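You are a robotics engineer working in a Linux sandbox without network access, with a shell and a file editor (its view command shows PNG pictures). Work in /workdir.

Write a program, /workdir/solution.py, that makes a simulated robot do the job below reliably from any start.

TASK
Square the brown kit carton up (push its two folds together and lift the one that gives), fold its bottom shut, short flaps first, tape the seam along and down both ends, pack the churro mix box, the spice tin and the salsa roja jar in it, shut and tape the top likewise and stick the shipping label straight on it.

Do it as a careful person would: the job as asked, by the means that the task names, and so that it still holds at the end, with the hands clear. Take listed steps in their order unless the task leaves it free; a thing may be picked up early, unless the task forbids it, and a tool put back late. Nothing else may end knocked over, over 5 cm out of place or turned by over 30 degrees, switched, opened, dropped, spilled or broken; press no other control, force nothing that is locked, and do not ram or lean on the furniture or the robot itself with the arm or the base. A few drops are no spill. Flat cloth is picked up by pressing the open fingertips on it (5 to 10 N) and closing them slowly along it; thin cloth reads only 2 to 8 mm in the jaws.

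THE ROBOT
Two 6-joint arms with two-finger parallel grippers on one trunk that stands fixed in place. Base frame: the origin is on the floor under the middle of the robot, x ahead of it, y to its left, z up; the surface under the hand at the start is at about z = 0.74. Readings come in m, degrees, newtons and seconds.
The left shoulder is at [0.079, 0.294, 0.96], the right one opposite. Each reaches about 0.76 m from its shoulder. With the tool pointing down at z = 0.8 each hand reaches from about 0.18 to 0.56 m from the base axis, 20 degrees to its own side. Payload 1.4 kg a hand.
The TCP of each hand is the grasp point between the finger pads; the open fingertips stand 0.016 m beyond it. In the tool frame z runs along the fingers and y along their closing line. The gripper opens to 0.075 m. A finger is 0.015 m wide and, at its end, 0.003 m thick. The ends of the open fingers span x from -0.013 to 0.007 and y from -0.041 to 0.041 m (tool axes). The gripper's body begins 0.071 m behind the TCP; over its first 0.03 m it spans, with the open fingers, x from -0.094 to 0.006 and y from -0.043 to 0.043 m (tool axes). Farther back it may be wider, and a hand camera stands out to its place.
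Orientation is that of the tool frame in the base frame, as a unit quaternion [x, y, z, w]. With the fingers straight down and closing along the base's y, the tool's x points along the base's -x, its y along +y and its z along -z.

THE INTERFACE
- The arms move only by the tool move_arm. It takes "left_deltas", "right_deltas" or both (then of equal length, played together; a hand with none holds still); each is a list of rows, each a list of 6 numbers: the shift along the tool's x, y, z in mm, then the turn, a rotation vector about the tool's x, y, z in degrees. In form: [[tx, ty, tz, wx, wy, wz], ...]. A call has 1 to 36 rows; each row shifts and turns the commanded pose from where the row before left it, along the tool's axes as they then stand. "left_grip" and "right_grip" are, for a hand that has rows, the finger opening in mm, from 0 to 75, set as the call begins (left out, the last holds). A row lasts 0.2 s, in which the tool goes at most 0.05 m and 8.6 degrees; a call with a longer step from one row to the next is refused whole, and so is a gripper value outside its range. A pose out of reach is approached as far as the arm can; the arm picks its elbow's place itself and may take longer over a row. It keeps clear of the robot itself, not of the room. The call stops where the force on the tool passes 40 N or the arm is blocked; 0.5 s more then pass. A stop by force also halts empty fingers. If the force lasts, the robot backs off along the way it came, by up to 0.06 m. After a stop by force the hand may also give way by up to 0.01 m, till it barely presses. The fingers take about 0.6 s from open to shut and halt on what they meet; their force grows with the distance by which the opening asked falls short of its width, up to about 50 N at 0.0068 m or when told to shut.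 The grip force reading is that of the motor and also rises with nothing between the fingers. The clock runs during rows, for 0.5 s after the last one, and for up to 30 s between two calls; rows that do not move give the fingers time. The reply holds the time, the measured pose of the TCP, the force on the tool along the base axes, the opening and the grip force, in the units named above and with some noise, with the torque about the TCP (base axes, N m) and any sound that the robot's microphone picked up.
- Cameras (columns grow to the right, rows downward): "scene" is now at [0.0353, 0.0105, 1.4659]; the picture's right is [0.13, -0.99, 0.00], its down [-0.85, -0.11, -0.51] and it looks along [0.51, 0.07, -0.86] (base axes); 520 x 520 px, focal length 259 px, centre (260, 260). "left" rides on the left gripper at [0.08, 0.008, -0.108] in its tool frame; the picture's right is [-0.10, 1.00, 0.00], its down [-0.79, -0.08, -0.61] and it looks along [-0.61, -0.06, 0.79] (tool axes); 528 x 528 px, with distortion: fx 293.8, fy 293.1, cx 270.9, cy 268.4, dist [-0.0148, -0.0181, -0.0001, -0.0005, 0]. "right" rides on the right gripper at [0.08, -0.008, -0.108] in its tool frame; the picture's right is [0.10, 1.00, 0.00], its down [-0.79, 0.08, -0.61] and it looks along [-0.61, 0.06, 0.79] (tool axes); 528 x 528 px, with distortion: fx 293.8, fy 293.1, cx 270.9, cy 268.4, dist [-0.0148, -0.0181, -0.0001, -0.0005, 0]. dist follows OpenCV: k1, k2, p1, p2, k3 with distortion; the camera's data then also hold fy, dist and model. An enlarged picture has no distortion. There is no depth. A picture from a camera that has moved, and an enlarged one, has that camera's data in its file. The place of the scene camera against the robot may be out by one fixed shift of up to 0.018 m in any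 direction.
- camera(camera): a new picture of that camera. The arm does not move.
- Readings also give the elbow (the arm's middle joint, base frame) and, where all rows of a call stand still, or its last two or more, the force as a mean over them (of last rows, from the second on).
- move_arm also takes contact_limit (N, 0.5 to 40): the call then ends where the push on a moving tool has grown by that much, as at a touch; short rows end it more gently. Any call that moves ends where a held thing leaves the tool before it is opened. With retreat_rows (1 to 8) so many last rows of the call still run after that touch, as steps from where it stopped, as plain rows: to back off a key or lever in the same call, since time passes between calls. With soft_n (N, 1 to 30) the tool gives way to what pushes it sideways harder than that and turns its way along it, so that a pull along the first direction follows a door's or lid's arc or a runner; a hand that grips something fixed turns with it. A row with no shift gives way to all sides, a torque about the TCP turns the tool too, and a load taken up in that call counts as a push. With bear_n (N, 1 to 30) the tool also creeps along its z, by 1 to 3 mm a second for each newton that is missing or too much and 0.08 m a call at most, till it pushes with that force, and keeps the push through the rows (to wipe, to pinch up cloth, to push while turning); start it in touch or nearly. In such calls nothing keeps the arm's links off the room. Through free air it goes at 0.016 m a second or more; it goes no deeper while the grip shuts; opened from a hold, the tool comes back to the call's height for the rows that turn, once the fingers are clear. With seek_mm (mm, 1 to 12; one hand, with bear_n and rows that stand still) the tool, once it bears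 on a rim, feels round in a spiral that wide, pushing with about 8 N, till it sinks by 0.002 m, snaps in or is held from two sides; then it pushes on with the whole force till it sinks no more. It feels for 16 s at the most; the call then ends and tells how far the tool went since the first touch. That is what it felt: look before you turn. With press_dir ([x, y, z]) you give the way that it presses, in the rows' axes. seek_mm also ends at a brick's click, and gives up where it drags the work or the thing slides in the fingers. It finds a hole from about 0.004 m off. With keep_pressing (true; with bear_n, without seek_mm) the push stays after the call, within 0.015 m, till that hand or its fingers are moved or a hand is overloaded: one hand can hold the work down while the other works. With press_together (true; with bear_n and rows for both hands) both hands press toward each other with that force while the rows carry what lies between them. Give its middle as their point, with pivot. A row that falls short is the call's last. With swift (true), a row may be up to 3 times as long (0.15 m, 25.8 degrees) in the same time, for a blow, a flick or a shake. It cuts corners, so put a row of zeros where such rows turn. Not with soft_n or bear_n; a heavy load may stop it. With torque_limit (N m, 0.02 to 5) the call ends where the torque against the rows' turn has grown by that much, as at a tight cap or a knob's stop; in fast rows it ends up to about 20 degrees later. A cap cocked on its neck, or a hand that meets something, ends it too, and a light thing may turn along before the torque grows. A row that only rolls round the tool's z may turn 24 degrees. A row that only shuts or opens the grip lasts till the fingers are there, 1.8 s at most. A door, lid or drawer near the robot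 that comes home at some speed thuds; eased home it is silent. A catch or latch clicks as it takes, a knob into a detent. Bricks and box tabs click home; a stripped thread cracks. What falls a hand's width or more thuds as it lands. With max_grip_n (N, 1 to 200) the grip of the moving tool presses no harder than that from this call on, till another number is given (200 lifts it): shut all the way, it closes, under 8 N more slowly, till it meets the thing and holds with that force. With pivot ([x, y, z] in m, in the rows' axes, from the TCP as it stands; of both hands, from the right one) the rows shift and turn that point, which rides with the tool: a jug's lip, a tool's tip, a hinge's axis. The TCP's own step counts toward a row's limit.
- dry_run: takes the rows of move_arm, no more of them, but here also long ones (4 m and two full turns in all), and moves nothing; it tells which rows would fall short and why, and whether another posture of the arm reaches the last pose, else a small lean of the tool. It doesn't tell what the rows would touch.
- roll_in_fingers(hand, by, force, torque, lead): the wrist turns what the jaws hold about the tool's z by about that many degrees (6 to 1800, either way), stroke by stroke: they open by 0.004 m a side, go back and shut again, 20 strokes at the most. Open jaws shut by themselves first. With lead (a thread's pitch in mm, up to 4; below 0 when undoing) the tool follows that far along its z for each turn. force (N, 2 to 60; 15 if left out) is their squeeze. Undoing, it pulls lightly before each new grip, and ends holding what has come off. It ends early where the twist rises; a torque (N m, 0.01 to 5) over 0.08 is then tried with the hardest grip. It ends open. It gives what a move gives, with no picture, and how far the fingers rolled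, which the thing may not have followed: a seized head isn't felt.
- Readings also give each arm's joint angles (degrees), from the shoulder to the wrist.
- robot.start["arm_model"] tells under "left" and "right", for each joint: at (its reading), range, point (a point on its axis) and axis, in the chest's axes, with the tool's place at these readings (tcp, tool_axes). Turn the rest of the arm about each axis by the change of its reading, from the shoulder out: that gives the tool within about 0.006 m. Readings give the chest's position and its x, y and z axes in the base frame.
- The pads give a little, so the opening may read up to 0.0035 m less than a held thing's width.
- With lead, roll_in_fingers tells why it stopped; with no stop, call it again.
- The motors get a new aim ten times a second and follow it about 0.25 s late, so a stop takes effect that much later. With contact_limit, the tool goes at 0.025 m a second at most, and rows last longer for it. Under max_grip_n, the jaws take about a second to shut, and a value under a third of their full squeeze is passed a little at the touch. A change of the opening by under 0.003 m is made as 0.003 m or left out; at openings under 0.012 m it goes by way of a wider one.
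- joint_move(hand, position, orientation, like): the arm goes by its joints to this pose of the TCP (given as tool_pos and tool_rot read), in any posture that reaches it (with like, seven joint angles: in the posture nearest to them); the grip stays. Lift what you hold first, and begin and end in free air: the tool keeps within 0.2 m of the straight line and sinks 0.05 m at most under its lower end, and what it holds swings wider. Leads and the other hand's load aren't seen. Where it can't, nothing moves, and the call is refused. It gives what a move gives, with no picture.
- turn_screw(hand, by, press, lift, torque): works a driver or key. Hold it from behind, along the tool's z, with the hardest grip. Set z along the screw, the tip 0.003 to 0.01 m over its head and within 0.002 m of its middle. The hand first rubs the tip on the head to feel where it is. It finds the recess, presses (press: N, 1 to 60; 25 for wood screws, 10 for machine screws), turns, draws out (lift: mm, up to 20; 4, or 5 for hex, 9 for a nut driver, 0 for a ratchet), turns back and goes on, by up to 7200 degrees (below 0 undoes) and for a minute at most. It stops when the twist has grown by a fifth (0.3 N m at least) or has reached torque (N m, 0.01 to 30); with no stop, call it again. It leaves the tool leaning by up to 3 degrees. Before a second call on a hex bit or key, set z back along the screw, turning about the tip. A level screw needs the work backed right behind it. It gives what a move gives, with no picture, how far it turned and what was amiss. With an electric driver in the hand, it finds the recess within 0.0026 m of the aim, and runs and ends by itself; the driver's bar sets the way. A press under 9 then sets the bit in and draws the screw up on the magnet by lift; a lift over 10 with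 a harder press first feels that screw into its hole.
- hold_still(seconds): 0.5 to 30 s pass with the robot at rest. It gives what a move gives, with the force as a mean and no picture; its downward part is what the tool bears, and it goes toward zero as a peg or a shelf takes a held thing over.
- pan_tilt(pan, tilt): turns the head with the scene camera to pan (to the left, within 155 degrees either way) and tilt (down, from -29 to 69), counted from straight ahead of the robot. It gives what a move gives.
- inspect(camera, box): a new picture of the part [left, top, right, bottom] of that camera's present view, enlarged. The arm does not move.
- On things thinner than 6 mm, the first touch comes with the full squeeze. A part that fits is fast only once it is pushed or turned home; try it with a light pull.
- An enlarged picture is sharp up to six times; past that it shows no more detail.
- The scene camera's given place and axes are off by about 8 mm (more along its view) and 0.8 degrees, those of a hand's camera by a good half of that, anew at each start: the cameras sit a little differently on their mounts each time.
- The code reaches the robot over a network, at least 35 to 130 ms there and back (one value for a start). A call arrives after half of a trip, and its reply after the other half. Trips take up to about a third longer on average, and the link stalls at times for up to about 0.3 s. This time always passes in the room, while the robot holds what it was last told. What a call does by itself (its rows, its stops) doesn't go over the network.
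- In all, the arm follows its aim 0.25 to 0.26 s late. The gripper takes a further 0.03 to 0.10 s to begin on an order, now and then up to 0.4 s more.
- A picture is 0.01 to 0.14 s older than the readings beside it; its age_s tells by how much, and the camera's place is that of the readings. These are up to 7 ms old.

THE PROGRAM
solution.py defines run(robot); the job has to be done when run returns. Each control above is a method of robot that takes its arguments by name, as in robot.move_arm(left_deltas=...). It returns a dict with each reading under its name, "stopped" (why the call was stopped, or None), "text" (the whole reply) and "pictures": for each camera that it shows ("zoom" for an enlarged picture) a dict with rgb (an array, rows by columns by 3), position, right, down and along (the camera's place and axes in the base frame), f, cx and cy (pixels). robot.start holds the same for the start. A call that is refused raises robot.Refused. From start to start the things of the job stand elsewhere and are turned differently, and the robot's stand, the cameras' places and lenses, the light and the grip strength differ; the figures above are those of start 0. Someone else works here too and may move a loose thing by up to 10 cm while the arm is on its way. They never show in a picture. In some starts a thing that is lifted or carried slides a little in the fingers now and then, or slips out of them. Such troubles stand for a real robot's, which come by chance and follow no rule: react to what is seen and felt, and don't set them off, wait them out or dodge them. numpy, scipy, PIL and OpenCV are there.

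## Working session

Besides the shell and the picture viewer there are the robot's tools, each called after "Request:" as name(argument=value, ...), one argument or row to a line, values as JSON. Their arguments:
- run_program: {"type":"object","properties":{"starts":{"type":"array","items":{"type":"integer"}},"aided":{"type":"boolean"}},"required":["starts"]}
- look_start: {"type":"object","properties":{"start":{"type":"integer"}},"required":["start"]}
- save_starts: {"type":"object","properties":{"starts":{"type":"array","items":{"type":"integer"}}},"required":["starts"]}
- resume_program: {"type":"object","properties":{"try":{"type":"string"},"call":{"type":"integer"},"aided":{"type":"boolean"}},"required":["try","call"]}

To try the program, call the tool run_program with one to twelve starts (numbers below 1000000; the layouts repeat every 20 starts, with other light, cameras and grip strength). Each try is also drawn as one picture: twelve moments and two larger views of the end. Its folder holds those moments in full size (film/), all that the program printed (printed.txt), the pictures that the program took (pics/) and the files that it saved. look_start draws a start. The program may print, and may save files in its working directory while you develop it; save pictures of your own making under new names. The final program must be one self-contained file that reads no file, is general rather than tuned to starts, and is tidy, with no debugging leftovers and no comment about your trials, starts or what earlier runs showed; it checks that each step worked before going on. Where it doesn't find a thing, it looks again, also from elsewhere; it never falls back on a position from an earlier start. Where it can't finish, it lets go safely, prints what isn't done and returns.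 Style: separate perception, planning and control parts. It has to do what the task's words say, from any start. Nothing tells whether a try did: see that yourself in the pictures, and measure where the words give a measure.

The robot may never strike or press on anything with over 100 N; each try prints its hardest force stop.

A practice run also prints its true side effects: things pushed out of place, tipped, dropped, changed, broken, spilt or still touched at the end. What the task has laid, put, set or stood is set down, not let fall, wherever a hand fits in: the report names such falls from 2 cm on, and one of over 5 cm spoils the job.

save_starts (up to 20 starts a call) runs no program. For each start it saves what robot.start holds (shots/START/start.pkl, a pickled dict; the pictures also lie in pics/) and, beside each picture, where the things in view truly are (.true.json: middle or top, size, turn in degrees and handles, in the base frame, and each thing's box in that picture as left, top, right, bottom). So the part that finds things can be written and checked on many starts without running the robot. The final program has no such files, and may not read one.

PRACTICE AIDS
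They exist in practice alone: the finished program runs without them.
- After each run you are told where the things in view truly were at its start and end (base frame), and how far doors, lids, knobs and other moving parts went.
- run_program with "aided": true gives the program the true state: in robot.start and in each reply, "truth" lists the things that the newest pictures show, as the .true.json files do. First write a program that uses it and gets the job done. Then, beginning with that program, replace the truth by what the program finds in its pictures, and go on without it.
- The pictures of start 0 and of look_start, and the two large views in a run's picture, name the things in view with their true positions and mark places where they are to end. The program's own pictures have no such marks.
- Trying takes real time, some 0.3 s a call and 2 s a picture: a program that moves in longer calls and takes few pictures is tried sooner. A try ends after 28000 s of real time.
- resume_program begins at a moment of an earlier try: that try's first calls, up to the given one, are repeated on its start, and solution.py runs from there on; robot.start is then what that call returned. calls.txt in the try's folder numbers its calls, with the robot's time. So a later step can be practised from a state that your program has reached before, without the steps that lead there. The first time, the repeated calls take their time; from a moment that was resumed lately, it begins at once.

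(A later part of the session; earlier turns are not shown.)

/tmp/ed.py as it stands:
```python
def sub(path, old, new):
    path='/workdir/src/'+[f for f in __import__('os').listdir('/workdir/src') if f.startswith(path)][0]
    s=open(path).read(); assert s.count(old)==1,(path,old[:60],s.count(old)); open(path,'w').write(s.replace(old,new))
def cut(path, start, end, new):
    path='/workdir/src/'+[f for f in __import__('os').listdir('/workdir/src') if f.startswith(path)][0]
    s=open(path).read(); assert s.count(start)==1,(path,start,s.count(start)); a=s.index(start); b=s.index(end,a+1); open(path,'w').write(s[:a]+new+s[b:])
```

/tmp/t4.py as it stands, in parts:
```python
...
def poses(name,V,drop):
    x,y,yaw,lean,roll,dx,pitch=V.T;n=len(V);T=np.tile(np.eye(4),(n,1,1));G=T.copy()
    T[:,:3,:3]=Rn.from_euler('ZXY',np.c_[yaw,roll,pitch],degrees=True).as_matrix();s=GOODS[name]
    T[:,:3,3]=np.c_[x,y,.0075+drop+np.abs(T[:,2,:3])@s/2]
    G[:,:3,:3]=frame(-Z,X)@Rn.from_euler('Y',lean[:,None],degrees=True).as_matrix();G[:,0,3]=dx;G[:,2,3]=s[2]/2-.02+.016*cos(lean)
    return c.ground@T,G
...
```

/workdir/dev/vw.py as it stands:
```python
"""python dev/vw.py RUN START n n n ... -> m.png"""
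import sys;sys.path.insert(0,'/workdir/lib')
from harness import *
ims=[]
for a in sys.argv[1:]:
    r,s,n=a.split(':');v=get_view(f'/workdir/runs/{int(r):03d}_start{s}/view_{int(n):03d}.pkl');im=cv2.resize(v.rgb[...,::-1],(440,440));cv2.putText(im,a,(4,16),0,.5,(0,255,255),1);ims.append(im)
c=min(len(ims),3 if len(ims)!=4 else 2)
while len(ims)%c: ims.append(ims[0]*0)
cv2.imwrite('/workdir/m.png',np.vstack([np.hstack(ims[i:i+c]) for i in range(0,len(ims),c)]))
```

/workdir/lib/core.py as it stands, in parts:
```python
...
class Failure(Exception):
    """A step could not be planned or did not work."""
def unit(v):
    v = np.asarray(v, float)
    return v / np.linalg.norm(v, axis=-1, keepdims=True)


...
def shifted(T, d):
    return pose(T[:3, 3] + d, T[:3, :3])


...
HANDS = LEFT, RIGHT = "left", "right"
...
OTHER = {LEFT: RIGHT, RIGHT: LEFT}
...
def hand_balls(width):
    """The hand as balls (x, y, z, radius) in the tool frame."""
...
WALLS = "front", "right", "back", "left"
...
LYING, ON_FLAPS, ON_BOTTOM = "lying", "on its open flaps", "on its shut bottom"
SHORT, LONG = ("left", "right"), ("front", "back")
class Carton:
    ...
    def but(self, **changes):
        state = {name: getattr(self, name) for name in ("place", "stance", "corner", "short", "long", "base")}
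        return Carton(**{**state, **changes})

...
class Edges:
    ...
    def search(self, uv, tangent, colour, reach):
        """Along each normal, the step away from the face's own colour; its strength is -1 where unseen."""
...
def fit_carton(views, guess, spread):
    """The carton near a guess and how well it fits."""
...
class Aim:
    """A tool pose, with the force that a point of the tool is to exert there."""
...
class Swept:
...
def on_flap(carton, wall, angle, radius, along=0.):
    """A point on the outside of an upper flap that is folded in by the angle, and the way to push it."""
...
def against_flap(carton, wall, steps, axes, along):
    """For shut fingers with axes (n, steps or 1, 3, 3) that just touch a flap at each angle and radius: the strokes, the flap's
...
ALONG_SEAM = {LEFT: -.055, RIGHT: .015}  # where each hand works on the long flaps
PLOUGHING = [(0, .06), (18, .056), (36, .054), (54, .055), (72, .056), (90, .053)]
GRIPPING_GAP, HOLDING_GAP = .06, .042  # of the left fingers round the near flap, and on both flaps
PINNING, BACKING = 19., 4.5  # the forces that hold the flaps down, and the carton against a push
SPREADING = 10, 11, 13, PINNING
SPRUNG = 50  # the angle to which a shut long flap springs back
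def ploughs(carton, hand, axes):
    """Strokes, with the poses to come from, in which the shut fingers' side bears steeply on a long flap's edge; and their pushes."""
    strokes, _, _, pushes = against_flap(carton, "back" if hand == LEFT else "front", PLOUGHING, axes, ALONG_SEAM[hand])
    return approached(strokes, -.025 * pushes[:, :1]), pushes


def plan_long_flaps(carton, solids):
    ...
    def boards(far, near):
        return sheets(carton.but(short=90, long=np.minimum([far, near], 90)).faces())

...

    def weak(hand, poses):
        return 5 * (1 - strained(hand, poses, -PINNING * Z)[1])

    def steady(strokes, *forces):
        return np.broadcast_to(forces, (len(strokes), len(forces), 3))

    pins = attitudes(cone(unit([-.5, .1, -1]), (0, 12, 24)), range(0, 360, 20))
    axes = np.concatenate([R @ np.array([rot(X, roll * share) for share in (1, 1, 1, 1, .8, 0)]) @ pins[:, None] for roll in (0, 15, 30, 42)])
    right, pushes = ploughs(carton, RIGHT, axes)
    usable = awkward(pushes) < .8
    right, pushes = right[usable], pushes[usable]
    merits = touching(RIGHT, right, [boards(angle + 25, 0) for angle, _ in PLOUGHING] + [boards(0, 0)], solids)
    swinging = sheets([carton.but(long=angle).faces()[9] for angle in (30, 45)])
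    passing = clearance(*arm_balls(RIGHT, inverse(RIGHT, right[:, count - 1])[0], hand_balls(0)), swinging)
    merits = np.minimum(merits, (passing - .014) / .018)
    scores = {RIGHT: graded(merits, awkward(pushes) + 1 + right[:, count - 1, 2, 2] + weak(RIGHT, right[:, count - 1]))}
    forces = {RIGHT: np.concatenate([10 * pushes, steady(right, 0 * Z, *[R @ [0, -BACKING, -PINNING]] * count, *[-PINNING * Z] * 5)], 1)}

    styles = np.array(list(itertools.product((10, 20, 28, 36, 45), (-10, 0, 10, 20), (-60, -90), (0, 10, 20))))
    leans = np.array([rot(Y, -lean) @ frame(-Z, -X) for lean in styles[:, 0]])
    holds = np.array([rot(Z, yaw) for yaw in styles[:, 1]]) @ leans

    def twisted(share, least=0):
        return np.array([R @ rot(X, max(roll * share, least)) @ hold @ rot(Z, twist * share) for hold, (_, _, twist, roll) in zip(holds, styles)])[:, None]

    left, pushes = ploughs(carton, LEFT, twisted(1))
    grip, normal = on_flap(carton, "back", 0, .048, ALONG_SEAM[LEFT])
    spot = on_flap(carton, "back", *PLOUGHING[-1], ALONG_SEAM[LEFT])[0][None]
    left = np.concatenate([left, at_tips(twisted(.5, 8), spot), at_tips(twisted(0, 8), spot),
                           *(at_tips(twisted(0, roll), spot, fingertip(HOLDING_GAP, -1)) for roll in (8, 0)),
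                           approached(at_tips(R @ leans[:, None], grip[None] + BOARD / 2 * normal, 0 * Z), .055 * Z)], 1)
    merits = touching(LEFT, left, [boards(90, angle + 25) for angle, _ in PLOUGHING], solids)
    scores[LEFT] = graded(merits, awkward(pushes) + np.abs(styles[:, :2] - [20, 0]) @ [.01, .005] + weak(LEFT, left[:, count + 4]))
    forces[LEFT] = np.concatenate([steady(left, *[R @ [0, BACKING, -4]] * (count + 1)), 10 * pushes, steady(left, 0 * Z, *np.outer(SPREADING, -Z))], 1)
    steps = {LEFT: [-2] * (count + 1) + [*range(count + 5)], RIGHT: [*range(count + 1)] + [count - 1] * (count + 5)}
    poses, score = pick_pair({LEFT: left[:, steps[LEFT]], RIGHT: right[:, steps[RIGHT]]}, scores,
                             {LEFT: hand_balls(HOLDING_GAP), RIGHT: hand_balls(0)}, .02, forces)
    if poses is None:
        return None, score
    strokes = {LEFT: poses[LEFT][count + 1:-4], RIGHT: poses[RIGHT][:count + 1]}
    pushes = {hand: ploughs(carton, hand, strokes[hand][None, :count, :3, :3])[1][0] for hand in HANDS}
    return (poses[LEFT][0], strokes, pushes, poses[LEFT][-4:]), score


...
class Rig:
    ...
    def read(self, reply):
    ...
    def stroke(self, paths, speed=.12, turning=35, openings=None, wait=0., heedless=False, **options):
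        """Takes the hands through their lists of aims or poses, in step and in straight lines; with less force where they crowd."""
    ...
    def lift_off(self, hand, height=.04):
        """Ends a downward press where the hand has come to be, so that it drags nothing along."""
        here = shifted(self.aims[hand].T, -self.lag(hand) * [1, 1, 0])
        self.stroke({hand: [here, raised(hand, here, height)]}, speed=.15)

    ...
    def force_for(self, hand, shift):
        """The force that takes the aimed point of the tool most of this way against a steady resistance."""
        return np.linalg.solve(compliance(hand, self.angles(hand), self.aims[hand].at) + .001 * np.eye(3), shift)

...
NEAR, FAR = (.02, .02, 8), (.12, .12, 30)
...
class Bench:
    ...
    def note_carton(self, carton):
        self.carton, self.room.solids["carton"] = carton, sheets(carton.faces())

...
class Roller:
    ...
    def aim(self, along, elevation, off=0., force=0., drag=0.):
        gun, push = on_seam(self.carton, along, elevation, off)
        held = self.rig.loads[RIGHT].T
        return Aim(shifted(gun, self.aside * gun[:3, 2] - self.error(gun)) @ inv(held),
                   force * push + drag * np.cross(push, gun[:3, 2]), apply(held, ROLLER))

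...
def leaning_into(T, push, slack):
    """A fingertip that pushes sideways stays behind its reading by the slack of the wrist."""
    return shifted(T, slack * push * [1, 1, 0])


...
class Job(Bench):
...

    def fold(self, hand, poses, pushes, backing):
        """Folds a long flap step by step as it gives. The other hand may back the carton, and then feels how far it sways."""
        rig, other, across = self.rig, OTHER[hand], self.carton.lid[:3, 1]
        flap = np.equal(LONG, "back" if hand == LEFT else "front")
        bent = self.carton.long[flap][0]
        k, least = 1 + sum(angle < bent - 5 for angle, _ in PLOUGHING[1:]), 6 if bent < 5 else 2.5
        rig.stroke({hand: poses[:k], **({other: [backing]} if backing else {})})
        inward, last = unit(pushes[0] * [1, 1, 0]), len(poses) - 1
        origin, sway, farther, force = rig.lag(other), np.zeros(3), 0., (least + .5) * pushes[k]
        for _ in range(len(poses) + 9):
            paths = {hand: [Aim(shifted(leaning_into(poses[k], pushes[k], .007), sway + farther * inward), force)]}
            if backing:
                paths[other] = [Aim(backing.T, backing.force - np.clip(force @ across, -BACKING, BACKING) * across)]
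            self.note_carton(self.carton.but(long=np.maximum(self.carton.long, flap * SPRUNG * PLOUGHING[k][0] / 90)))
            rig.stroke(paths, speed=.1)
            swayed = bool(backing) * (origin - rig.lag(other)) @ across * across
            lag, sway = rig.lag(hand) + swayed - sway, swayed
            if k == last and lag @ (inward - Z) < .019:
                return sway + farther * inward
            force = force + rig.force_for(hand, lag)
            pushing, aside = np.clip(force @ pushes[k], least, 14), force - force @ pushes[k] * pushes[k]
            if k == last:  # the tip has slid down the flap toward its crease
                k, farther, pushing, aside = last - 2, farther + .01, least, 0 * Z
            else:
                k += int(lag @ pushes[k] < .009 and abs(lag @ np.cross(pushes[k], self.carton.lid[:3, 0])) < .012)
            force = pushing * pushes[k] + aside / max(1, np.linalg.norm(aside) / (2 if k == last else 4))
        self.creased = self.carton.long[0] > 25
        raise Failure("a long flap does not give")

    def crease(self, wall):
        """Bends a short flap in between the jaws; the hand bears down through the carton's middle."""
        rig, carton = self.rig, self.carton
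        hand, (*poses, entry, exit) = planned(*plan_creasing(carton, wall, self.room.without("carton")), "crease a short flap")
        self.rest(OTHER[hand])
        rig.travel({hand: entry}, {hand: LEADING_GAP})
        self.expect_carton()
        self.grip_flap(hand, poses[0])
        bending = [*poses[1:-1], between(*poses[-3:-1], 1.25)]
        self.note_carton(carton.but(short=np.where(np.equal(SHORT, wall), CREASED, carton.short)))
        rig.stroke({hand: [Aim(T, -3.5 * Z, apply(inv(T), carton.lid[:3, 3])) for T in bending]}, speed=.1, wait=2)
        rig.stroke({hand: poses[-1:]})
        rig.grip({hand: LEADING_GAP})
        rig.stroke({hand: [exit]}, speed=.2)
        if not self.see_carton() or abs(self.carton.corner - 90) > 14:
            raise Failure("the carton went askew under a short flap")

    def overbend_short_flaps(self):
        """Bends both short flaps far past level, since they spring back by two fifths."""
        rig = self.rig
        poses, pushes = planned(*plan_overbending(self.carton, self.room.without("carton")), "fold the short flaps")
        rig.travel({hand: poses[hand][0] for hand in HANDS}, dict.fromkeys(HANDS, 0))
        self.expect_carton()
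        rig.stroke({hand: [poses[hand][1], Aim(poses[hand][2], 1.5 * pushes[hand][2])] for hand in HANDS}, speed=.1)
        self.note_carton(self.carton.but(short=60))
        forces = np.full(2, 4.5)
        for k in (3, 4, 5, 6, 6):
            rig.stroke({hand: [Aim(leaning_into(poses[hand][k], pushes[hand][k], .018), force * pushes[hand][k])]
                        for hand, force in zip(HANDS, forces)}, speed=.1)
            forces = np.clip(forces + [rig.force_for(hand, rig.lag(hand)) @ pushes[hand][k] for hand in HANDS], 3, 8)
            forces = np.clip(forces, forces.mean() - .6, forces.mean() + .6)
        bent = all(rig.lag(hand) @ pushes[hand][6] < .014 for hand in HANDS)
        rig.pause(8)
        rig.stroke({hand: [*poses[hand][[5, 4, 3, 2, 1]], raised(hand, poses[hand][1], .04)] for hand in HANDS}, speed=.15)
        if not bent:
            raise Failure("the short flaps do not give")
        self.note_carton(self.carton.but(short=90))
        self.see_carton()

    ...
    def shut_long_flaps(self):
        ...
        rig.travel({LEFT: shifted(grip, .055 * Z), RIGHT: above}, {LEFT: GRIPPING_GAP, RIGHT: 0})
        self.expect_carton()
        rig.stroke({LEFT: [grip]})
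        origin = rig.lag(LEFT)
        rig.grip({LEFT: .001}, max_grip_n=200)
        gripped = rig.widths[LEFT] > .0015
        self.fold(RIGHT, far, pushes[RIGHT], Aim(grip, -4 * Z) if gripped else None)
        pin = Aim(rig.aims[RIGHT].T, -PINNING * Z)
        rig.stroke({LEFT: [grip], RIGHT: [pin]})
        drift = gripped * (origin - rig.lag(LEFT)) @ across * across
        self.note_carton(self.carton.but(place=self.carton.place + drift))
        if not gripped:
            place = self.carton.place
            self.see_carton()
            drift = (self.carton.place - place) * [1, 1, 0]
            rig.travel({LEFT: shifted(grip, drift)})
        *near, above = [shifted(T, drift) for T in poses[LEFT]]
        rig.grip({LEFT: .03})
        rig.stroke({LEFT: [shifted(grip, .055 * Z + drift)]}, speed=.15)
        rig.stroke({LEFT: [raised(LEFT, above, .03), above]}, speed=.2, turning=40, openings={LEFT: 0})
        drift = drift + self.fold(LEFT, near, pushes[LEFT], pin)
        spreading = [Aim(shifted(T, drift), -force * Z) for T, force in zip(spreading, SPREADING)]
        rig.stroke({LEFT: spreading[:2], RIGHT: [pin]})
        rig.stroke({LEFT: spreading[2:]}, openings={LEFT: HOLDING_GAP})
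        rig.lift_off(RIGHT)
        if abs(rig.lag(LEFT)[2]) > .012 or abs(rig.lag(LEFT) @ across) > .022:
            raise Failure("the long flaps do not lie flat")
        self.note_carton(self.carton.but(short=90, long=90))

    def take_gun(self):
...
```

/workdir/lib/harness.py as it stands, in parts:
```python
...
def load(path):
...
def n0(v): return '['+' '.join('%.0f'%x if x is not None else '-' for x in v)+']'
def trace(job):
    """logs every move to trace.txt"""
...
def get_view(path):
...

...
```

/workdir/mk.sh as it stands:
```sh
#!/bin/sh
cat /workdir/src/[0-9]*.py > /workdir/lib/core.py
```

```bash
cd /workdir; cat > /tmp/e1.py <<'E'
exec(open('/tmp/ed.py').read())
cut('54','PLOUGHING = [(0, .06)','GRIPPING_GAP, HOLDING_GAP','''PLOUGHING = 0, 18, 36, 54, 72, 90  # the angles through which a long flap is folded
RADII = {LEFT: (.06, .056, .054, .055, .056, .053), RIGHT: (.06, .056, .054, .052, .047, .048)}  # of the fingertips meanwhile
''')
sub('54','''against_flap(carton, "back" if hand == LEFT else "front", PLOUGHING, axes, ALONG_SEAM[hand])''',
 '''against_flap(carton, LONG[hand == LEFT], list(zip(PLOUGHING, RADII[hand])), axes, ALONG_SEAM[hand])''')
sub('54','(1, 1, 1, 1, .8, 0)','(1, 1, 1, .7, .35, 0)')
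sub('54','[boards(angle + 25, 0) for angle, _ in PLOUGHING]','[boards(angle + 25, 0) for angle in PLOUGHING]')
sub('54','[boards(90, angle + 25) for angle, _ in PLOUGHING]','[boards(90, angle + 25) for angle in PLOUGHING]')
sub('54','on_flap(carton, "back", *PLOUGHING[-1], ALONG_SEAM[LEFT])','on_flap(carton, "back", 90, RADII[LEFT][-1], ALONG_SEAM[LEFT])')
sub('54','{LEFT: hand_balls(HOLDING_GAP), RIGHT: hand_balls(0)}, .02, forces)','{LEFT: hand_balls(HOLDING_GAP + .01), RIGHT: hand_balls(0)}, .02, forces)')
cut('80','    def fold(self, hand','    def crease(','''    def fold(self, hand, poses, pushes, backing):
        """Folds a long flap step by step as it gives. The other hand may back the carton, and then feels how far it sways."""
        rig, other, (along, across) = self.rig, OTHER[hand], self.carton.lid[:3, :2].T
        flap, inward, last = np.equal(LONG, LONG[hand == LEFT]), unit(pushes[0] * [1, 1, 0]), len(poses) - 1
        least = 6 if self.carton.long[flap][0] < 5 else 2.5
        rig.stroke({hand: poses[:1], **({other: [backing]} if backing else {})})
        origin, sway, farther, force, steps = rig.lag(other), np.zeros(3), 0., (least + .5) * pushes[1], [1]
        while len(steps) < 16:
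            k = steps[-1]
            paths = {hand: [Aim(shifted(leaning_into(poses[k], pushes[k], .007), sway + farther * inward), force)]}
            if backing:
                paths[other] = [Aim(backing.T, backing.force - np.clip(force @ across, -BACKING, BACKING) * across)]
            self.note_carton(self.carton.but(long=np.maximum(self.carton.long, flap * SPRUNG * PLOUGHING[k] / 90)))
            rig.stroke(paths, speed=.1)
            swayed = bool(backing) * (origin - rig.lag(other)) @ across * across
            lag, sway = rig.lag(hand) + swayed - sway, swayed
            arrived = k == last and lag @ (inward - Z) < .016
            if k > 2 and (lag[2] > .024 or lag @ inward < -.032 or np.linalg.norm(sway) > .018) or arrived and abs(lag[2]) > .0095:
                raise Failure("the fingers have slipped off a long flap")
            if arrived:
                return sway + farther * inward
            force = force + rig.force_for(hand, lag)
            pushing, aside = np.clip(force @ pushes[k], least, 14), force - force @ pushes[k] * pushes[k]
            if k == last:  # the tip has slid down the flap toward its crease
                k, farther, pushing, aside = last - 2, farther + .01, least, 0 * Z
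            elif lag @ pushes[k] < .009 and (abs(lag @ np.cross(pushes[k], along)) < .012 or steps[-3:] == [k] * 3):
                k += 1
            force = pushing * pushes[k] + aside / max(1, np.linalg.norm(aside) / STRAYING[hand][k])
            steps.append(k)
        self.creased = self.carton.long[0] > 25
        raise Failure("a long flap does not give")

''')
sub('54','GRIPPING_GAP, HOLDING_GAP = .06','STRAYING = {LEFT: (4, 4, 4, 4, 4, 2), RIGHT: (4, 4, 4, 4, 1, 1)}  # the most force with which they keep to these\nGRIPPING_GAP, HOLDING_GAP = .06')
sub('80','''        rig.stroke({LEFT: [grip], RIGHT: [pin]})
''','''        rig.stroke({LEFT: [grip], RIGHT: [pin]})
        if rig.lag(RIGHT)[2] > .018:
            raise Failure("the fingers have slipped off a long flap")
''')
cut('80','        spreading = [Aim(shifted(T, drift), -force * Z)','        self.note_carton(self.carton.but(short=90, long=90))','''        spreading = [Aim(shifted(T, drift), -force * Z) for T, force in zip(spreading, SPREADING)]
        rig.stroke({LEFT: spreading[:2], RIGHT: [pin]})
        lack = np.clip(rig.lag(LEFT) @ across, 0, .022)
        rig.stroke({LEFT: [Aim(shifted(aim.T, -lack / 2 * across), aim.force) for aim in spreading[2:]]}, openings={LEFT: HOLDING_GAP + lack})
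        rig.lift_off(RIGHT)
        if abs(rig.lag(LEFT)[2]) > .012 or abs(rig.lag(LEFT) @ across) > .014:
            raise Failure("the long flaps do not lie flat")
''')
sub('80','pushes[hand][6] < .014 for hand in HANDS)','pushes[hand][6] < (.022 if self.packed else .014) for hand in HANDS)')
E
python /tmp/e1.py; ./mk.sh; cat > /tmp/s1.py <<'E'
import sys;sys.path.insert(0,'/workdir/lib')
from harness import *
for f in sorted(glob.glob('/workdir/runs/057_start*/view_*.pkl')):
    d,truth,names,state=pickle.load(open(f,'rb'))
    if 'measure_for_taping' not in names: continue
    v=get_view(f);c=state[0]
    end='top' if c.stance==ON_BOTTOM else 'bottom'
    fl=[truth.get(f'brown kit carton {w} {end} flap',{}).get('now') for w in WALLS]
    print(f[18:-4],v.camera,n0(fl),['%.2f'%fit_carton([v],c.but(long=l),NEAR)[1] for l in (90,(52,90),(90,52))])
E
python /tmp/s1.py
```

```text
start1/view_164 scene [90 93 90 91] ['0.60', '0.54', '0.63']
start1/view_167 right [90 93 90 91] ['0.36', '0.39', '0.40']
start1/view_380 scene [90 91 89 92] ['0.41', '0.35', '0.60']
start1/view_383 right [90 91 89 92] ['0.57', '0.47', '0.35']
start10/view_164 scene [90 91 90 90] ['0.53', '0.41', '0.54']
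start10/view_167 right [90 91 90 90] ['0.45', '0.48', '0.35']
start10/view_215 scene [90 92 90 91] ['0.47', '0.54', '0.65']
start10/view_218 right [90 92 90 91] ['0.56', '0.37', '0.39']
start13/view_174 scene [89 90 90 90] ['0.58', '0.53', '0.64']
start13/view_177 right [89 90 90 90] ['0.38', '0.49', '0.46']
start14/view_222 scene [90 91 53 93] ['0.53', '0.57', '0.51']
start14/view_225 right [90 91 53 93] ['0.30', '0.25', '0.30']
start14/view_306 scene [90 91 90 91] ['0.64', '0.60', '0.59']
start14/view_309 right [90 91 90 91] ['0.19', '0.16', '0.46']
start17/view_198 scene [90 94 90 91] ['0.57', '0.58', '0.65']
start17/view_201 right [90 94 90 91] ['0.67', '0.63', '0.46']
start17/view_415 scene [90 91 88 94] ['0.34', '0.22', '0.37']
start17/view_417 scene [90 91 88 94] ['0.29', '0.21', '0.38']
start17/view_422 right [90 91 88 94] ['0.60', '0.56', '0.38']
start2/view_255 scene [90 91 90 92] ['0.56', '0.56', '0.63']
start2/view_258 right [90 91 90 92] ['0.31', '0.26', '0.38']
start2/view_502 scene [90 91 88 94] ['0.38', '0.32', '0.48']
start2/view_505 right [90 91 88 94] ['0.50', '0.36', '0.50']
start4/view_134 scene [90 90 90 91] ['0.50', '0.49', '0.60']
start4/view_137 right [90 90 90 91] ['0.45', '0.50', '0.40']
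start4/view_381 scene [90 91 90 94] ['0.52', '0.41', '0.46']
start4/view_384 right [90 91 90 94] ['0.27', '0.24', '0.24']
start6/view_208 scene [90 91 90 90] ['0.40', '0.27', '0.41']
start6/view_210 scene [90 91 90 90] ['0.33', '0.31', '0.39']
start6/view_215 right [90 91 90 90] ['0.34', '0.35', '0.36']
start9/view_268 scene [90 93 90 92] ['0.59', '0.54', '0.65']
start9/view_271 right [90 93 90 92] ['0.33', '0.37', '0.32']
start9/view_485 scene [91 94 89 97] ['0.54', '0.35', '0.50']
start9/view_488 right [91 94 89 97] ['0.38', '0.48', '0.52']
```

```bash
cd /workdir; for s in 1 10 13 14 17 2 4 6 9; do grep -A1 "sight \[\]" runs/057_start$s/log.txt | grep bear | cut -c1-110; done; echo; sed -n '/^\[22[0-9] /,/^\[28[0-9] /p' runs/057_start14/log.txt | cut -c1-150 | head -40
```

```text
[176 319s] bear [-98 100 2] -6 RIP at [99 4 16] true [107 6 16] box[7 8 1] F [-0 1 -4] e [7 -0 -5]
[392 705s] bear [-98 100 2] -4  at [99 6 16] true [104 12 17] box[7 4 0] F [1 -3 -1] e [5 -1 -3]
[186 343s] bear [-98 100 2] -6 RIP at [102 5 16] true [109 9 15] box[5 9 0] F [-1 1 -4] e [-0 1 -11]
[234 394s] bear [-98 100 2] -5  at [98 -1 16] true [97 -4 26] box[13 -2 0] F [-1 3 -5] e [-0 0 -4]
[318 509s] bear [-98 100 2] 6 RIP at [99 -6 16] true [102 -2 16] box[6 -1 0] F [-1 2 -3] e [0 0 6]
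[210 348s] bear [-98 100 2] 0 RIP at [100 -2 16] true [104 -5 16] box[11 7 1] F [-1 2 -4] e [4 -7 -6]
[431 724s] bear [-98 100 2] 1  at [98 -4 16] true [101 0 15] box[3 5 -0] F [-1 4 -5] e [3 -6 -3]
[267 412s] bear [-98 100 2] 11  at [96 -13 16] true [93 -14 13] box[14 4 -0] F [-0 1 -2] e [-2 -8 7]
[514 781s] bear [-98 100 2] 10  at [95 -12 16] true [99 -0 12] box[3 9 -1] F [0 -0 -1] e [-4 -5 7]
[146 250s] bear [-98 100 2] 3  at [99 -6 16] true [102 -7 15] box[3 2 -1] F [-1 3 -4] e [-3 -2 -0]
[393 644s] bear [-98 100 2] 7  at [98 -9 16] true [99 -9 12] box[3 -3 -1] F [-0 1 -3] e [-4 -3 4]
[224 365s] bear [-98 100 2] 2 RIP at [99 -5 16] true [102 -5 15] box[3 2 -1] F [-1 3 -4] e [-2 -3 -3]
[280 456s] bear [-98 100 2] 1 RIP at [99 -4 16] true [96 -2 15] box[5 1 -0] F [-1 3 -4] e [2 -2 1]
[497 795s] bear [-98 100 2] 2 RIP at [100 -3 16] true [100 0 13] box[5 2 -0] F [-1 1 -3] e [1 -3 1]

[222 375s]  see seal/measure_for_taping 0.53 on its op [455 -139 -86] c91 [90 90 90 90] err [-11 3 -0] c88 [90 91 53 93]
[225 380s]  see seal/measure_for_taping 0.30 on its op [460 -142 -85] c93 [90 90 90 90] err [-7 -0 1] c88 [90 91 53 93]
[227 383s]  confirm tape  True [377 -686 30] [-9 3 0]
[232 392s] sight [] 0  at [98 1 53] true [96 -1 58] box[13 -2 0] F [-0 -1 -0] e [0 0 0]
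[234 394s] bear [-98 100 2] -5  at [98 -1 16] true [97 -4 26] box[13 -2 0] F [-1 3 -5] e [-0 0 -4]
[237 398s] bear [-185 112 2] 1  at [126 1 -47] true [129 -1 -38] box[13 -3 0] F [-2 -0 -0] e [-0 -0 -4]
[239 400s] bear [-185 112] 2 RIP at [125 -1 -45] true [128 -1 -35] box[13 -3 0] F [-7 2 -1] e [2 -0 -4]
[240 402s] bear [-145 112 6] 1 RIP at [126 -4 -11] true [125 -7 -2] box[14 -4 0] F [-6 -0 1] e [3 -0 -4]
[242 405s] bear [-98 100 2] 10  at [111 -6 15] true [108 -10 16] box[14 -3 0] F [-2 1 -2] e [3 -1 4]
[244 406s] bear [-98 100 2] 1  at [109 -2 16] true [106 -4 16] box[14 -3 0] F [-2 4 -5] e [3 -1 5]
[246 409s] bear [-98 100] 2  at [109 -1 16] true [107 -4 16] box[13 -3 0] F [-2 3 -8] e [3 -1 7]
[247 410s] bear [-60 95 6] 1  at [110 2 16] true [110 -1 15] box[13 -3 0] F [-5 -2 -5] e [4 -1 8]
[250 414s] bear [-98 100 2] -2  at [99 -1 16] true [94 -4 16] box[13 -2 1] F [-1 2 -4] e [3 -0 6]
[252 416s] bear [-98 100] 1  at [100 -2 16] true [95 -5 16] box[13 -2 1] F [-1 2 -8] e [3 -0 7]
[253 417s] bear [-60 95 7] 1  at [70 -0 16] true [67 -3 14] box[13 -2 1] F [-1 1 -8] e [4 -0 8]
[256 421s] bear [-98 100 2] -2  at [99 -14 16] true [94 -17 16] box[13 -2 1] F [-1 3 -5] e [3 -0 6]
[258 423s] bear [-98 100] 1  at [99 -15 16] true [94 -17 16] box[13 -2 1] F [-1 2 -8] e [3 -0 7]
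[259 425s] bear [-60 95 7] 1  at [70 -13 16] true [67 -15 17] box[13 -2 1] F [-1 1 -8] e [4 -0 8]
[262 428s] bear [-98 100 2] -2  at [96 10 16] true [92 4 18] box[14 -2 1] F [-1 3 -5] e [3 -0 6]
[264 431s] bear [-98 100] 1  at [98 8 16] true [92 4 15] box[13 -2 1] F [-1 3 -9] e [3 -0 7]
[265 432s] bear [-60 95 6] 1  at [70 12 16] true [66 9 16] box[13 -2 1] F [-1 1 -8] e [4 -1 8]
[265 432s] FAIL seal/tape/lay/roll the tape does not take
[270]  text: heard: snap
[280 455s]  confirm tape  True [377 -686 31] [-8 4 1]
```

```bash
cd /workdir; sed -n '/^\[318 /,$p' runs/057_start14/log.txt | cut -c1-140 | head -24; W=150 ./tt 057 14 318 336 | cut -d'|' -f1; grep -n -i "slip\|thud" runs/057_start*/log.txt runs/055_start*/log.txt | cut -c1-140 | head -30
```

```text
[318 509s] bear [-98 100 2] 6 RIP at [99 -6 16] true [102 -2 16] box[6 -1 0] F [-1 2 -3] e [0 0 6]
  !stopped move_arm stopped in row 9 (right hand): the held thing left the tool; the commanded pose is now the measured one
[320]  text: heard: snap, thud
[320 513s] FAIL seal/tape/glide/stroke stopped in row 9 (right hand): the held thing left the tool; the commanded pose is now the measured o
[326 520s]  see whole/recover 0.59 on its op [456 -144 -83] c93 [90 90 90 90] err [-6 -0 -0] c87 [90 91 90 91]
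[344 541s] FAIL _run_code/whole/recover/find the tape gun is not to be seen
Traceback (most recent call last):
  File "/workdir/lib/core.py", line 3109, in recover
    self.find(name)
    ~~~~~~~~~^^^^^^
  File "/workdir/lib/harness.py", line 149, in g
    out=f(s,*a,**k);after(s,out,*a);return out
  File "/workdir/lib/core.py", line 2320, in find
    raise Failure(f"the {name} is not to be seen")
core.Failure: the tape gun is not to be seen
[348 546s]  confirm tape  False [377 -686 31] [-217 -59 -86]
[365 566s] FAIL return_gun/carry/take/find the tape gun is not to be seen
Traceback (most recent call last):
  File "/workdir/lib/core.py", line 2370, in carry
    if self.take(hand, name, grasp):
       ~~~~~~~~~^^^^^^^^^^^^^^^^^^^
  File "/workdir/lib/core.py", line 2327, in take
    self.find(name)
    ~~~~~~~~~^^^^^^
318 wrapd/bear L lag[-2 -7 -5] F[-0 -2 18] w42 R lag[1 -6 -6] F[-0 -3 -3] w22 
319 feel/glide L lag[-2 -7 -5] F[-1 -2 18] w42 R lag[2 0 4] F[0 -1 -7] w22 
320 tape/glide R lag[0 0 0] F[1 0 -0] w0 
321 back_off/relax L lag[-4 -2 -2] F[-0 -1 0] w42 R lag[0 -0 -0] F[-0 -0 1] w0 
322 let_go/back_off L lag[-6 -2 -7] F[-5 -5 -2] w42 
323 let_go/back_off L lag[-2 -1 1] F[-5 -6 -2] w42 
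324 let_go/rest/travel L lag[-6 -3 23] F[-2 2 3] w42 R lag[-0 1 -0] F[-0 -0 -1] w0 
330 look_from/travel/grip R lag[-0 0 0] F[-1 0 0] w75 
331 find/look_from/travel R lag[0 1 2] F[0 0 0] w75 
333 find/look_from/travel R lag[-0 -1 1] F[0 -0 -1] w75 
335 find/look_from/travel R lag[1 -0 -0] F[-1 2 -0] w75 
runs/057_start14/log.txt:75:[320]  text: heard: snap, thud
runs/057_start16/log.txt:36:[174]  text: heard: thud
runs/057_start5/log.txt:38:[178]  text: heard: thud, thud
runs/055_start14/log.txt:168:[636]  text: heard: thud, thud
```

```bash
cd /workdir; grep -h "left the tool" runs/0[3-5]*/log.txt | grep FAIL | cut -c1-90 | sort | uniq -c | head; grep -l "left the tool" runs/0[3-5]*/log.txt; for f in $(grep -l "left the tool" runs/0[3-5]*/trace.txt); do echo $f; grep -B4 "left the tool" $f | cut -d'|' -f1 | cut -c1-130; done | head -50; grep -n "FAIL" runs/057_start13/log.txt | cut -c1-150
```

```text
      1 [194 294s] FAIL recover/let_go/put/travel stopped in row 34 (right hand): the held thing l
      1 [225 342s] FAIL tape/wrapd/glide/stroke stopped in row 5 (right hand): the held thing left
      1 [233 386s] FAIL seal/shut_long_flaps/fold/stroke stopped in row 1 (left hand): the held th
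      1 [320 513s] FAIL seal/tape/glide/stroke stopped in row 9 (right hand): the held thing left 
      1 [70 116s] FAIL move_gun/carry/put/travel stopped in row 1 (right hand): the held thing lef
      1 [78 177s] FAIL move_gun/carry/take/stroke stopped in row 3 (right hand): the held thing le
runs/030_start42/log.txt
runs/040_start16/log.txt
runs/047_start16/log.txt
runs/048_start0/log.txt
runs/048_start1/log.txt
runs/048_start16/log.txt
runs/048_start3/log.txt
runs/048_start8/log.txt
runs/057_start13/log.txt
runs/057_start14/log.txt
runs/057_start9/log.txt
runs/030_start42/trace.txt
97 165s shut_long_flaps/fold/stroke L lag[-13 1 -16] F[2 -7 4] w61 R lag[-1 -3 -9] F[-3 9 11] w0 
98 166s shut_long_flaps/fold/stroke L lag[-10 -9 -11] F[-3 -10 5] w61 R lag[1 0 -10] F[-2 9 10] w0 
99 167s shut_long_flaps/fold/stroke L lag[-19 -24 -30] F[-4 -10 4] w61 R lag[4 7 -11] F[-2 8 10] w0 
100 168s shut_long_flaps/fold/stroke L lag[-19 -28 -20] F[-4 -8 8] w50 R lag[5 12 -12] F[-3 3 10] w0 
101 170s shut_long_flaps/fold/stroke L lag[0 0 0] F[2 1 1] w34 R lag[0 0 0] F[-1 -0 1] w0 
runs/040_start16/trace.txt
221 336s wrapd/glide/stroke R lag[0 0 1] F[1 -0 -6] w22 
222 337s wrapd/bear/stroke R lag[-62 -28 6] F[-2 -2 -5] w22 
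223 338s wrapd/bear/stroke R lag[-74 -35 10] F[-0 1 -3] w22 
224 339s wrapd/bear/stroke R lag[-63 -21 20] F[-3 -4 -6] w22 
225 342s wrapd/glide/stroke R lag[0 0 0] F[-1 1 -0] w0 
runs/047_start16/trace.txt
190 282s wrapd/bear/stroke R lag[-13 -1 -32] F[9 -3 -5] w22 
191 283s let_go/back_off/stroke L lag[0 1 1] F[4 -1 -3] w42 R lag[1 0 2] F[-4 2 -4] w22 
192 284s let_go/back_off/stroke R lag[2 1 -7] F[4 -2 -6] w22 
193 285s let_go/back_off/stroke R lag[1 1 -8] F[3 -2 -6] w22 
194 294s let_go/put/travel R lag[0 0 0] F[1 -1 -1] w0 
runs/048_start16/trace.txt
65 111s carry/take/travel R lag[-2 0 4] F[3 6 0] w74 
67 113s carry/take/stroke R lag[0 -0 3] F[3 3 0] w74 
68 114s carry/take/grip R lag[0 -2 -0] F[-0 0 0] w22 
69 115s carry/take/stroke R lag[-4 1 -7] F[-1 -2 -1] w22 
70 116s carry/put/travel R lag[0 0 0] F[-1 -3 -0] w0 
runs/057_start13/trace.txt
73 171s take/travel/grip R lag[-0 -0 -1] F[-1 -0 -0] w75 
74 173s carry/take/travel R lag[-0 -1 3] F[-3 -4 -0] w75 
76 175s carry/take/stroke R lag[-2 -1 2] F[-1 -1 -0] w75 
77 176s carry/take/grip R lag[-2 -1 1] F[-1 -2 -1] w22 
78 177s carry/take/stroke R lag[0 0 0] F[-1 -1 -0] w0 
runs/057_start14/trace.txt
315 507s tape/come/travel L lag[-2 -7 -5] F[-1 -1 17] w42 R lag[1 -0 3] F[2 3 -1] w22 
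317 508s come/glide/stroke L lag[-2 -7 -5] F[-0 -3 18] w42 R lag[2 1 3] F[0 -1 -0] w22 
318 509s wrapd/bear/stroke L lag[-2 -7 -5] F[-0 -2 18] w42 R lag[1 -6 -6] F[-0 -3 -3] w22 
319 510s feel/glide/stroke L lag[-2 -7 -5] F[-1 -2 18] w42 R lag[2 0 4] F[0 -1 -7] w22 
320 513s tape/glide/stroke R lag[0 0 0] F[1 0 -0] w0 
runs/057_start9/trace.txt
229 381s shut_long_flaps/fold/stroke L lag[-2 -3 -4] F[2 1 5] w2 R lag[2 15 12] F[2 -2 3] w0 
230 382s shut_long_flaps/fold/stroke L lag[-2 -1 -5] F[-5 -9 0] w2 R lag[1 9 6] F[1 5 5] w0 
231 383s shut_long_flaps/fold/stroke L lag[-2 -2 -4] F[1 -1 2] w2 R lag[-5 17 10] F[0 -2 5] w0 
232 385s shut_long_flaps/fold/stroke L lag[-3 -6 -5] F[-1 -3 3] w2 R lag[5 4 -5] F[0 6 1] w0 
233 386s shut_long_flaps/fold/stroke L lag[0 0 0] F[-0 1 0] w0 R lag[0 0 0] F[-1 0 1] w0 
22:[78 177s] FAIL move_gun/carry/take/stroke stopped in row 3 (right hand): the held thing left the tool; the commanded pose is now the measured one
72:[270 503s] FAIL pack/pick_for_packing/carry/plan_transfer no way to carry the spice tin
74:[273 510s] FAIL pack/pick_for_packing/carry/plan_transfer no way to carry the spice tin
76:[275 513s] FAIL pack/pick_for_packing/carry/plan_transfer no way to carry the spice tin
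78:[277 517s] FAIL pack/pick_for_packing/carry/plan_transfer no way to carry the spice tin
```

```bash
cd /workdir; ls runs/057_start14 | grep -v "^view_" | head -30; cat runs/057_start14/printed.txt | head; sed -n '/^\[78 /,/^\[9[0-9] /p' runs/057_start13/log.txt | cut -c1-150; python - <<'E'
import sys;sys.path.insert(0,'/workdir/lib')
from harness import *
for f in ('057_start14/view_326','057_start14/view_344','057_start13/view_082','057_start13/view_084','048_start16/view_074','048_start16/view_075','048_start16/view_076'):
    try: d,truth,names,state=pickle.load(open(f'/workdir/runs/{f}.pkl','rb'));print(f,truth['red tape gun'])
    except Exception as e: print(f,e)
E
```

```text
calls.txt
ck_0.pkl
ck_1.pkl
ck_2.pkl
film
film.png
log.txt
pics
printed.txt
solution.py
trace.txt
[78 177s] FAIL move_gun/carry/take/stroke stopped in row 3 (right hand): the held thing left the tool; the commanded pose is now the measured one
[81 180s]  see whole/recover 0.69 on its op [390 -39 -77] c93 [0 0 0 0] err [1 -10 -1] c86 [0 -0 1 -0]
[84 180s]  confirm tape  found [395 -496 -6] [-9 -2 0]
[87 185s]  confirm tape  True [393 -496 -6] [-11 -2 -0]
[96 196s]  confirm tape  True [495 -563 46] [-9 -4 -0]
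057_start14/view_326 {'name': 'red tape gun', 'centre': [0.552, -0.543, 0.789], 'size': [0.307, 0.125, 0.058], 'yaw': 117.0, 'tilt': 90, 'foot_top_z': [0.676, 0.903], 'handles': [[0.594, -0.627, 0.772]]}
057_start14/view_344 {'name': 'red tape gun', 'centre': [0.552, -0.543, 0.789], 'size': [0.307, 0.125, 0.058], 'yaw': 117.0, 'tilt': 90, 'foot_top_z': [0.676, 0.903], 'handles': [[0.594, -0.627, 0.772]]}
057_start13/view_082 {'name': 'red tape gun', 'centre': [0.499, -0.487, 0.769], 'size': [0.307, 0.125, 0.058], 'yaw': -6.0, 'tilt': 0, 'foot_top_z': [0.74, 0.798], 'handles': [[0.404, -0.494, 0.769]]}
057_start13/view_084 {'name': 'red tape gun', 'centre': [0.499, -0.487, 0.769], 'size': [0.307, 0.125, 0.058], 'yaw': -6.0, 'tilt': 0, 'foot_top_z': [0.74, 0.798], 'handles': [[0.404, -0.494, 0.769]]}
048_start16/view_074 {'name': 'red tape gun', 'centre': [0.578, -0.506, 0.769], 'size': [0.307, 0.125, 0.058], 'yaw': 8.0, 'tilt': 0, 'foot_top_z': [0.74, 0.798], 'handles': [[0.488, -0.537, 0.769]]}
048_start16/view_075 {'name': 'red tape gun', 'centre': [0.578, -0.506, 0.769], 'size': [0.307, 0.125, 0.058], 'yaw': 8.0, 'tilt': 0, 'foot_top_z': [0.74, 0.798], 'handles': [[0.488, -0.537, 0.769]]}
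048_start16/view_076 {'name': 'red tape gun', 'centre': [0.578, -0.506, 0.769], 'size': [0.307, 0.125, 0.058], 'yaw': 8.0, 'tilt': 0, 'foot_top_z': [0.74, 0.798], 'handles': [[0.488, -0.537, 0.769]]}
```

```bash
cd /workdir; python dev/vw.py 057:14:328 057:14:329 057:14:332 057:14:334 >/dev/null 2>&1 || ls runs/057_start14/view_3[23]*; tail -5 runs/057_start14/calls.txt; cat src/35_find.py
```

```text
361 561.0 s camera
362 563.3 s move_arm
363 563.4 s camera
364 566.1 s move_arm
365 566.1 s camera


# ======================================================================================
# Perception: finding the things
# ======================================================================================

COLOURS = {BOX: "teal", TIN: "warm lump", JAR: "warm lump", GUN: "crimson", LABEL: "white"}
TELLTALES = {BOX: ("teal", .06), TIN: ("orange", .055), JAR: ("red", .04), GUN: ("orange", .1), LABEL: ("white", .08)}


def thing_faces(name, place, rise=0.):
    return apply(resting(name, *place), SHAPES[name][0]) + rise * Z


def flat_carton_faces(place):
    return Carton(place, corner=FLAT).faces()


def fit_thing(views, name, guess, spread, rise=0.):
    """The place (x, y, yaw) of a thing near a guess, and how well it fits, from 0 to 1; it may lie higher than at first."""
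    colour = COLOURS[name]
    place, covered = search_place(all_over(views, thing_faces(name, (0, 0, 0), rise)), colour, guess, spread)
    place, share, count = fit_edges(views, lambda v: thing_faces(name, v, rise), colour, place, (.01, .01, 10), (.008, .004))
    return place, share * min(1, count / 12) * ramp(covered, .5, .8)


def find_thing(views, name, allowed):
    """Looks for a thing wherever allowed(x, y) holds."""
    telltale, size = TELLTALES[name]
    plan = colour_map(views, telltale, SHAPES[name][1]) * allowed(GRID[..., 0], GRID[..., 1])
    best = None, 0
    for x, y in peaks(plan, size, 3):
        if name == GUN:
            guesses = [((x, y, 0) - rot(Z, yaw) @ ROLL + yaw * Z, (.03, .03, 15)) for yaw in range(-180, 180, 20)]
            handle = all_over(views, thing_faces(GUN, (0, 0, 0))[:6])
            guess, spread = guesses[coverage(handle, "red", np.array([g for g, _ in guesses])).argmax()]
        else:
            guess, spread = (x, y, -90), (.02, .02, 0 if name == JAR else 90)
        best = max(best, fit_thing(views, name, guess, spread), key=lambda found: found[1])
    return best


def find_hub(view, gun):
    """How far the hub of the gun with about this pose lies off, across the line of sight, and how well it fits."""
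    disc = apply(gun, drum(HUB_RADIUS, 0, HUB, 24)[24:])
    across = frame(apply(gun, HUB) - view.T[:3, 3], X)[:, :2].T
    rings = apply(gun, [HUB + share * HUB_RADIUS * heading(a) for share in (.5, .85, 1.25) for a in range(0, 360, 15)])
    shifts = np.array(list(itertools.product(np.arange(-.036, .037, .003), repeat=2)))
    paint, clear = view.look("red", rings + (shifts @ across)[:, None])
    start = shifts[((2 * paint - 1) * clear * np.repeat([1, 1, -1], 24)).sum(1).argmax()]
    middle = apply(gun, HUB)
    values, share, count = fit_edges([view], lambda v: middle + (disc - middle) * v[2] + v[:2] @ across, "red",
                                     [*start, 1], (.01, .01, .01), (.006, .004))
    return values[:2], across, share * min(1, count / 12)


def play(carton):
    """The angles of the carton that may differ from what is believed, and by about how much."""
    if carton.corner == FLAT:
        return {}
    if carton.stance == LYING or carton.long.min() > 45:
        return dict(corner=7 if carton.loose else 1.5)
    return dict(corner=4 if carton.loose else 1.5, short=10 if carton.short.min() > 15 else 2, long=2)


def taped_share(views, carton):
    """How much of the seam on the carton's top is seen to be covered by tape."""
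    if carton.stance == LYING or carton.long.min() < 80:
        return 0.
    seam = apply(carton.lid, list(itertools.product(np.linspace(-.1, .1, 11), (-.012, 0, .012), [BOARD])))
    paint, clear = np.concatenate([view.look("tape", seam) for view in views], 1)
    return paint @ clear / (clear.sum() + 3)


def fit_carton(views, guess, spread):
    """The carton near a guess and how well it fits."""
    free = play(guess)
    sizes = [np.size(getattr(guess, name)) for name in free]

    def model(values):
        parts = np.split(values[3:], np.cumsum(sizes)[:-1])
        return guess.but(place=values[:3], **{name: part.squeeze()[()] for name, part in zip(free, parts)})

    values = np.concatenate([guess.place] + [np.ravel(getattr(guess, name)) for name in free])
    stages = [((.012, .03, .06), spread)] if spread[0] > .03 else []
    for depths, spread in stages + [((.004, .01, .02), np.minimum(spread, (.025, .025, 10)))]:
        probes = [around_outline(view, model(values).faces(), values[:3], depths) for view in views]
        values[:3], covered = search_place(probes, "card", values[:3], spread, 4, 300)
    values, share, count = fit_edges(views, lambda v: model(v).faces(), "card", values,
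                                     np.r_[.01, .01, 4, np.repeat(list(free.values()), sizes)], (.009, .006, .004))
    carton = guess.but(place=values[:3], corner=model(values).corner)
    return carton, (share * min(1, count / 60) + .3 * taped_share(views, carton)) * ramp(covered, .55, .7)


def find_flat_carton(views):
    plan = colour_map(views, "card", TABLE + .01) * (GRID[..., 1] < .2)
    fits = [fit_carton(views, Carton((x, y + .075, -90), corner=FLAT), (.08, .08, 50)) for x, y in peaks(plan, .25, 2)]
    return max(fits, key=lambda found: found[1], default=(None, 0))


def find_table(views):
    """The table top's front, left and right edge."""
    wood = colour_map(views, "wood", TABLE) > .5
    rows, columns = np.flatnonzero(wood.sum(1) > .3 / GRID_STEP), np.flatnonzero(wood.sum(0) > .15 / GRID_STEP)
    if not len(rows) or not len(columns):
        raise Failure("the table is not to be seen")
    return GRID[rows[0], 0, 0], GRID[0, columns[-1], 1], GRID[0, columns[0], 1]


def find_leaflet(views, behind):
    """The place of the foot of the leaflet that leans behind the given point; x runs along the foot."""
    xs, half = np.linspace(-1, 1, 25), LEAFLET_SIZE[0] / 2
    sheet = [(x * (half - .005), h * sin(LEAFLET_LEAN), TABLE + h * cos(LEAFLET_LEAN)) for x in xs for h in (.006, .015, .03)]
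    table = [(x * half, -d, TABLE) for x in xs for d in (.006, .018)]
    table += [(side * (half + d), y, TABLE) for side in (-1, 1) for d in (.01, .025, .04) for y in (0, .01, .02)]
    wanted = np.arange(len(sheet) + len(table)) < len(sheet)
    probes = [(view, np.array(sheet + table), wanted) for view in views]
    return search_place(probes, "white", (behind[0] + .3, behind[1], -90), (.17, .25, 30), 6, 1500)


def on_table(table):
    front, left, right = table
    return lambda x, y: (x > front - .02) & (x < front + .55) & (y > right) & (y < left + .02)


def whereabouts(name, carton, table):
    """Where a thing is looked for at first: the tape gun right of the carton, the rest left of it."""
    front, left, right = table
    return on_table((front, carton[1], right) if name == GUN else (front, left, carton[1] - .1))
```

View /workdir/m.png

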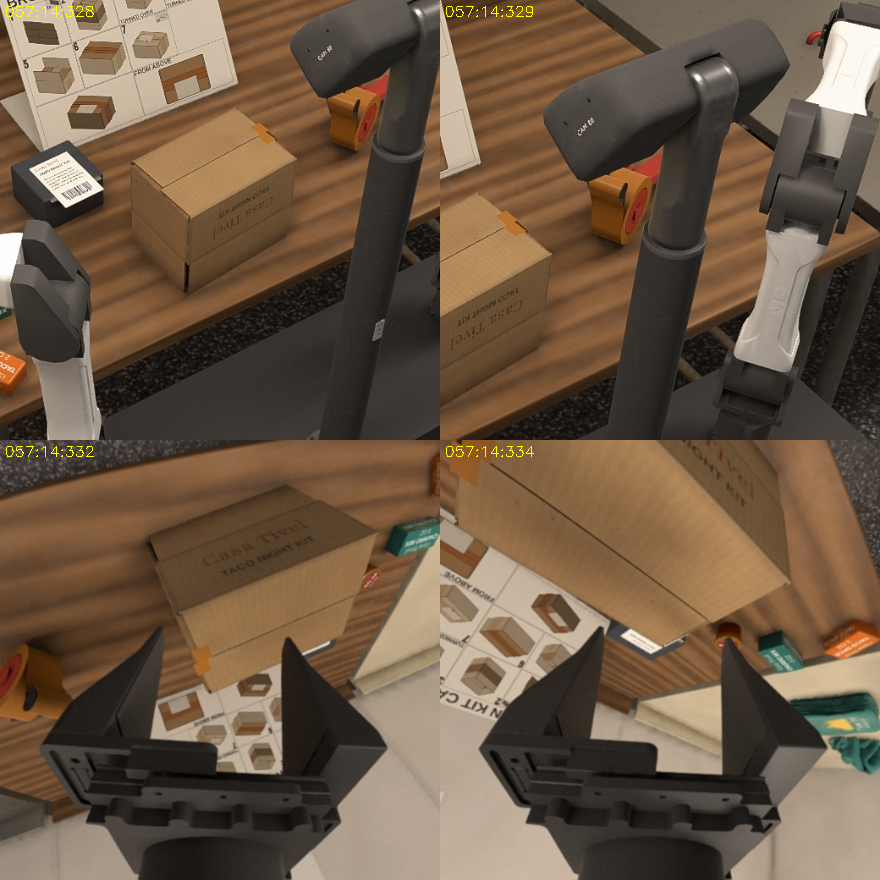

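```bash
cd /workdir; cat > /tmp/g1.py <<'E'
import glob,re,collections
tot=collections.defaultdict(list)
for f in sorted(glob.glob('runs/0[345]*_start*/trace.txt')):
    t0=None;g=0;o=0;takes=0;prev=False;sl=[]
    for l in open(f):
        m=re.match(r'(\d+) (\d+)s (\S+)',l)
        if not m: continue
        t=int(m.group(2));dt=t-t0 if t0 else 0;t0=t
        w=dict(re.findall(r' ([LR])(?:\*[\d.]+)? lag\[[^\]]*\] F\[[^\]]*\] w(\d+)',l))
        if 'R' in w:
            has=w['R'] in('21','22','23')
            if has and not prev: takes+=1
            if prev and not has and 'left the tool' in l: sl.append(g)
            prev=has
        if prev: g+=min(dt,8)
        if any(48<=int(x)<=54 for x in w.values()) and re.search('put|pack|take',l): o+=min(dt,8)
    if g or o: tot[int(f.split('start')[1].split('/')[0])].append((f[5:8],takes,g,o,sl))
for s in sorted(tot): print(s,' '.join('%s:%d/%d/%d%s'%(a,b,c,d,e or '') for a,b,c,d,e in tot[s]))
E
python /tmp/g1.py
```

```text
0 035:2/16/16 048:3/21/17 051:2/60/0 055:3/81/29
1 035:1/6/27 048:3/52/27 051:2/13/25 057:4/161/74
2 035:3/77/23 051:3/11/22 055:3/79/65 057:4/177/62
3 048:1/6/17 051:3/78/32 055:3/84/8
4 051:3/72/16 055:4/228/52 057:4/155/54
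5 035:0/0/24 048:1/6/27 049:1/7/26 057:2/15/27
6 048:2/13/14 049:2/14/25 057:4/87/59
7 051:2/69/18 055:2/117/18
8 048:2/11/25 049:1/6/25 057:2/13/28
9 051:0/0/17 057:2/144/60
10 048:2/14/0 049:1/9/0 057:5/73/13
11 055:2/14/17
12 035:2/13/28 048:3/20/18 051:5/152/19 055:3/122/20
13 035:6/184/16 048:2/15/8 049:1/7/8 057:4/91/22[1]
14 035:6/160/25 055:7/257/62 057:3/85/16[85]
15 035:6/164/18 055:4/144/62
16 035:0/0/8 040:4/102/0[102] 042:1/7/0 043:1/7/0 044:1/7/0 045:1/7/0 046:2/45/0 047:4/57/0[52] 048:3/16/8[2] 049:2/14/9 057:2/14/8
17 035:0/0/14 055:9/366/47 057:5/163/55
18 035:6/160/23 055:2/115/25
19 035:3/52/8 055:3/82/68
42 031:1/62/0 032:1/57/0 033:0/0/28 034:0/0/13
```

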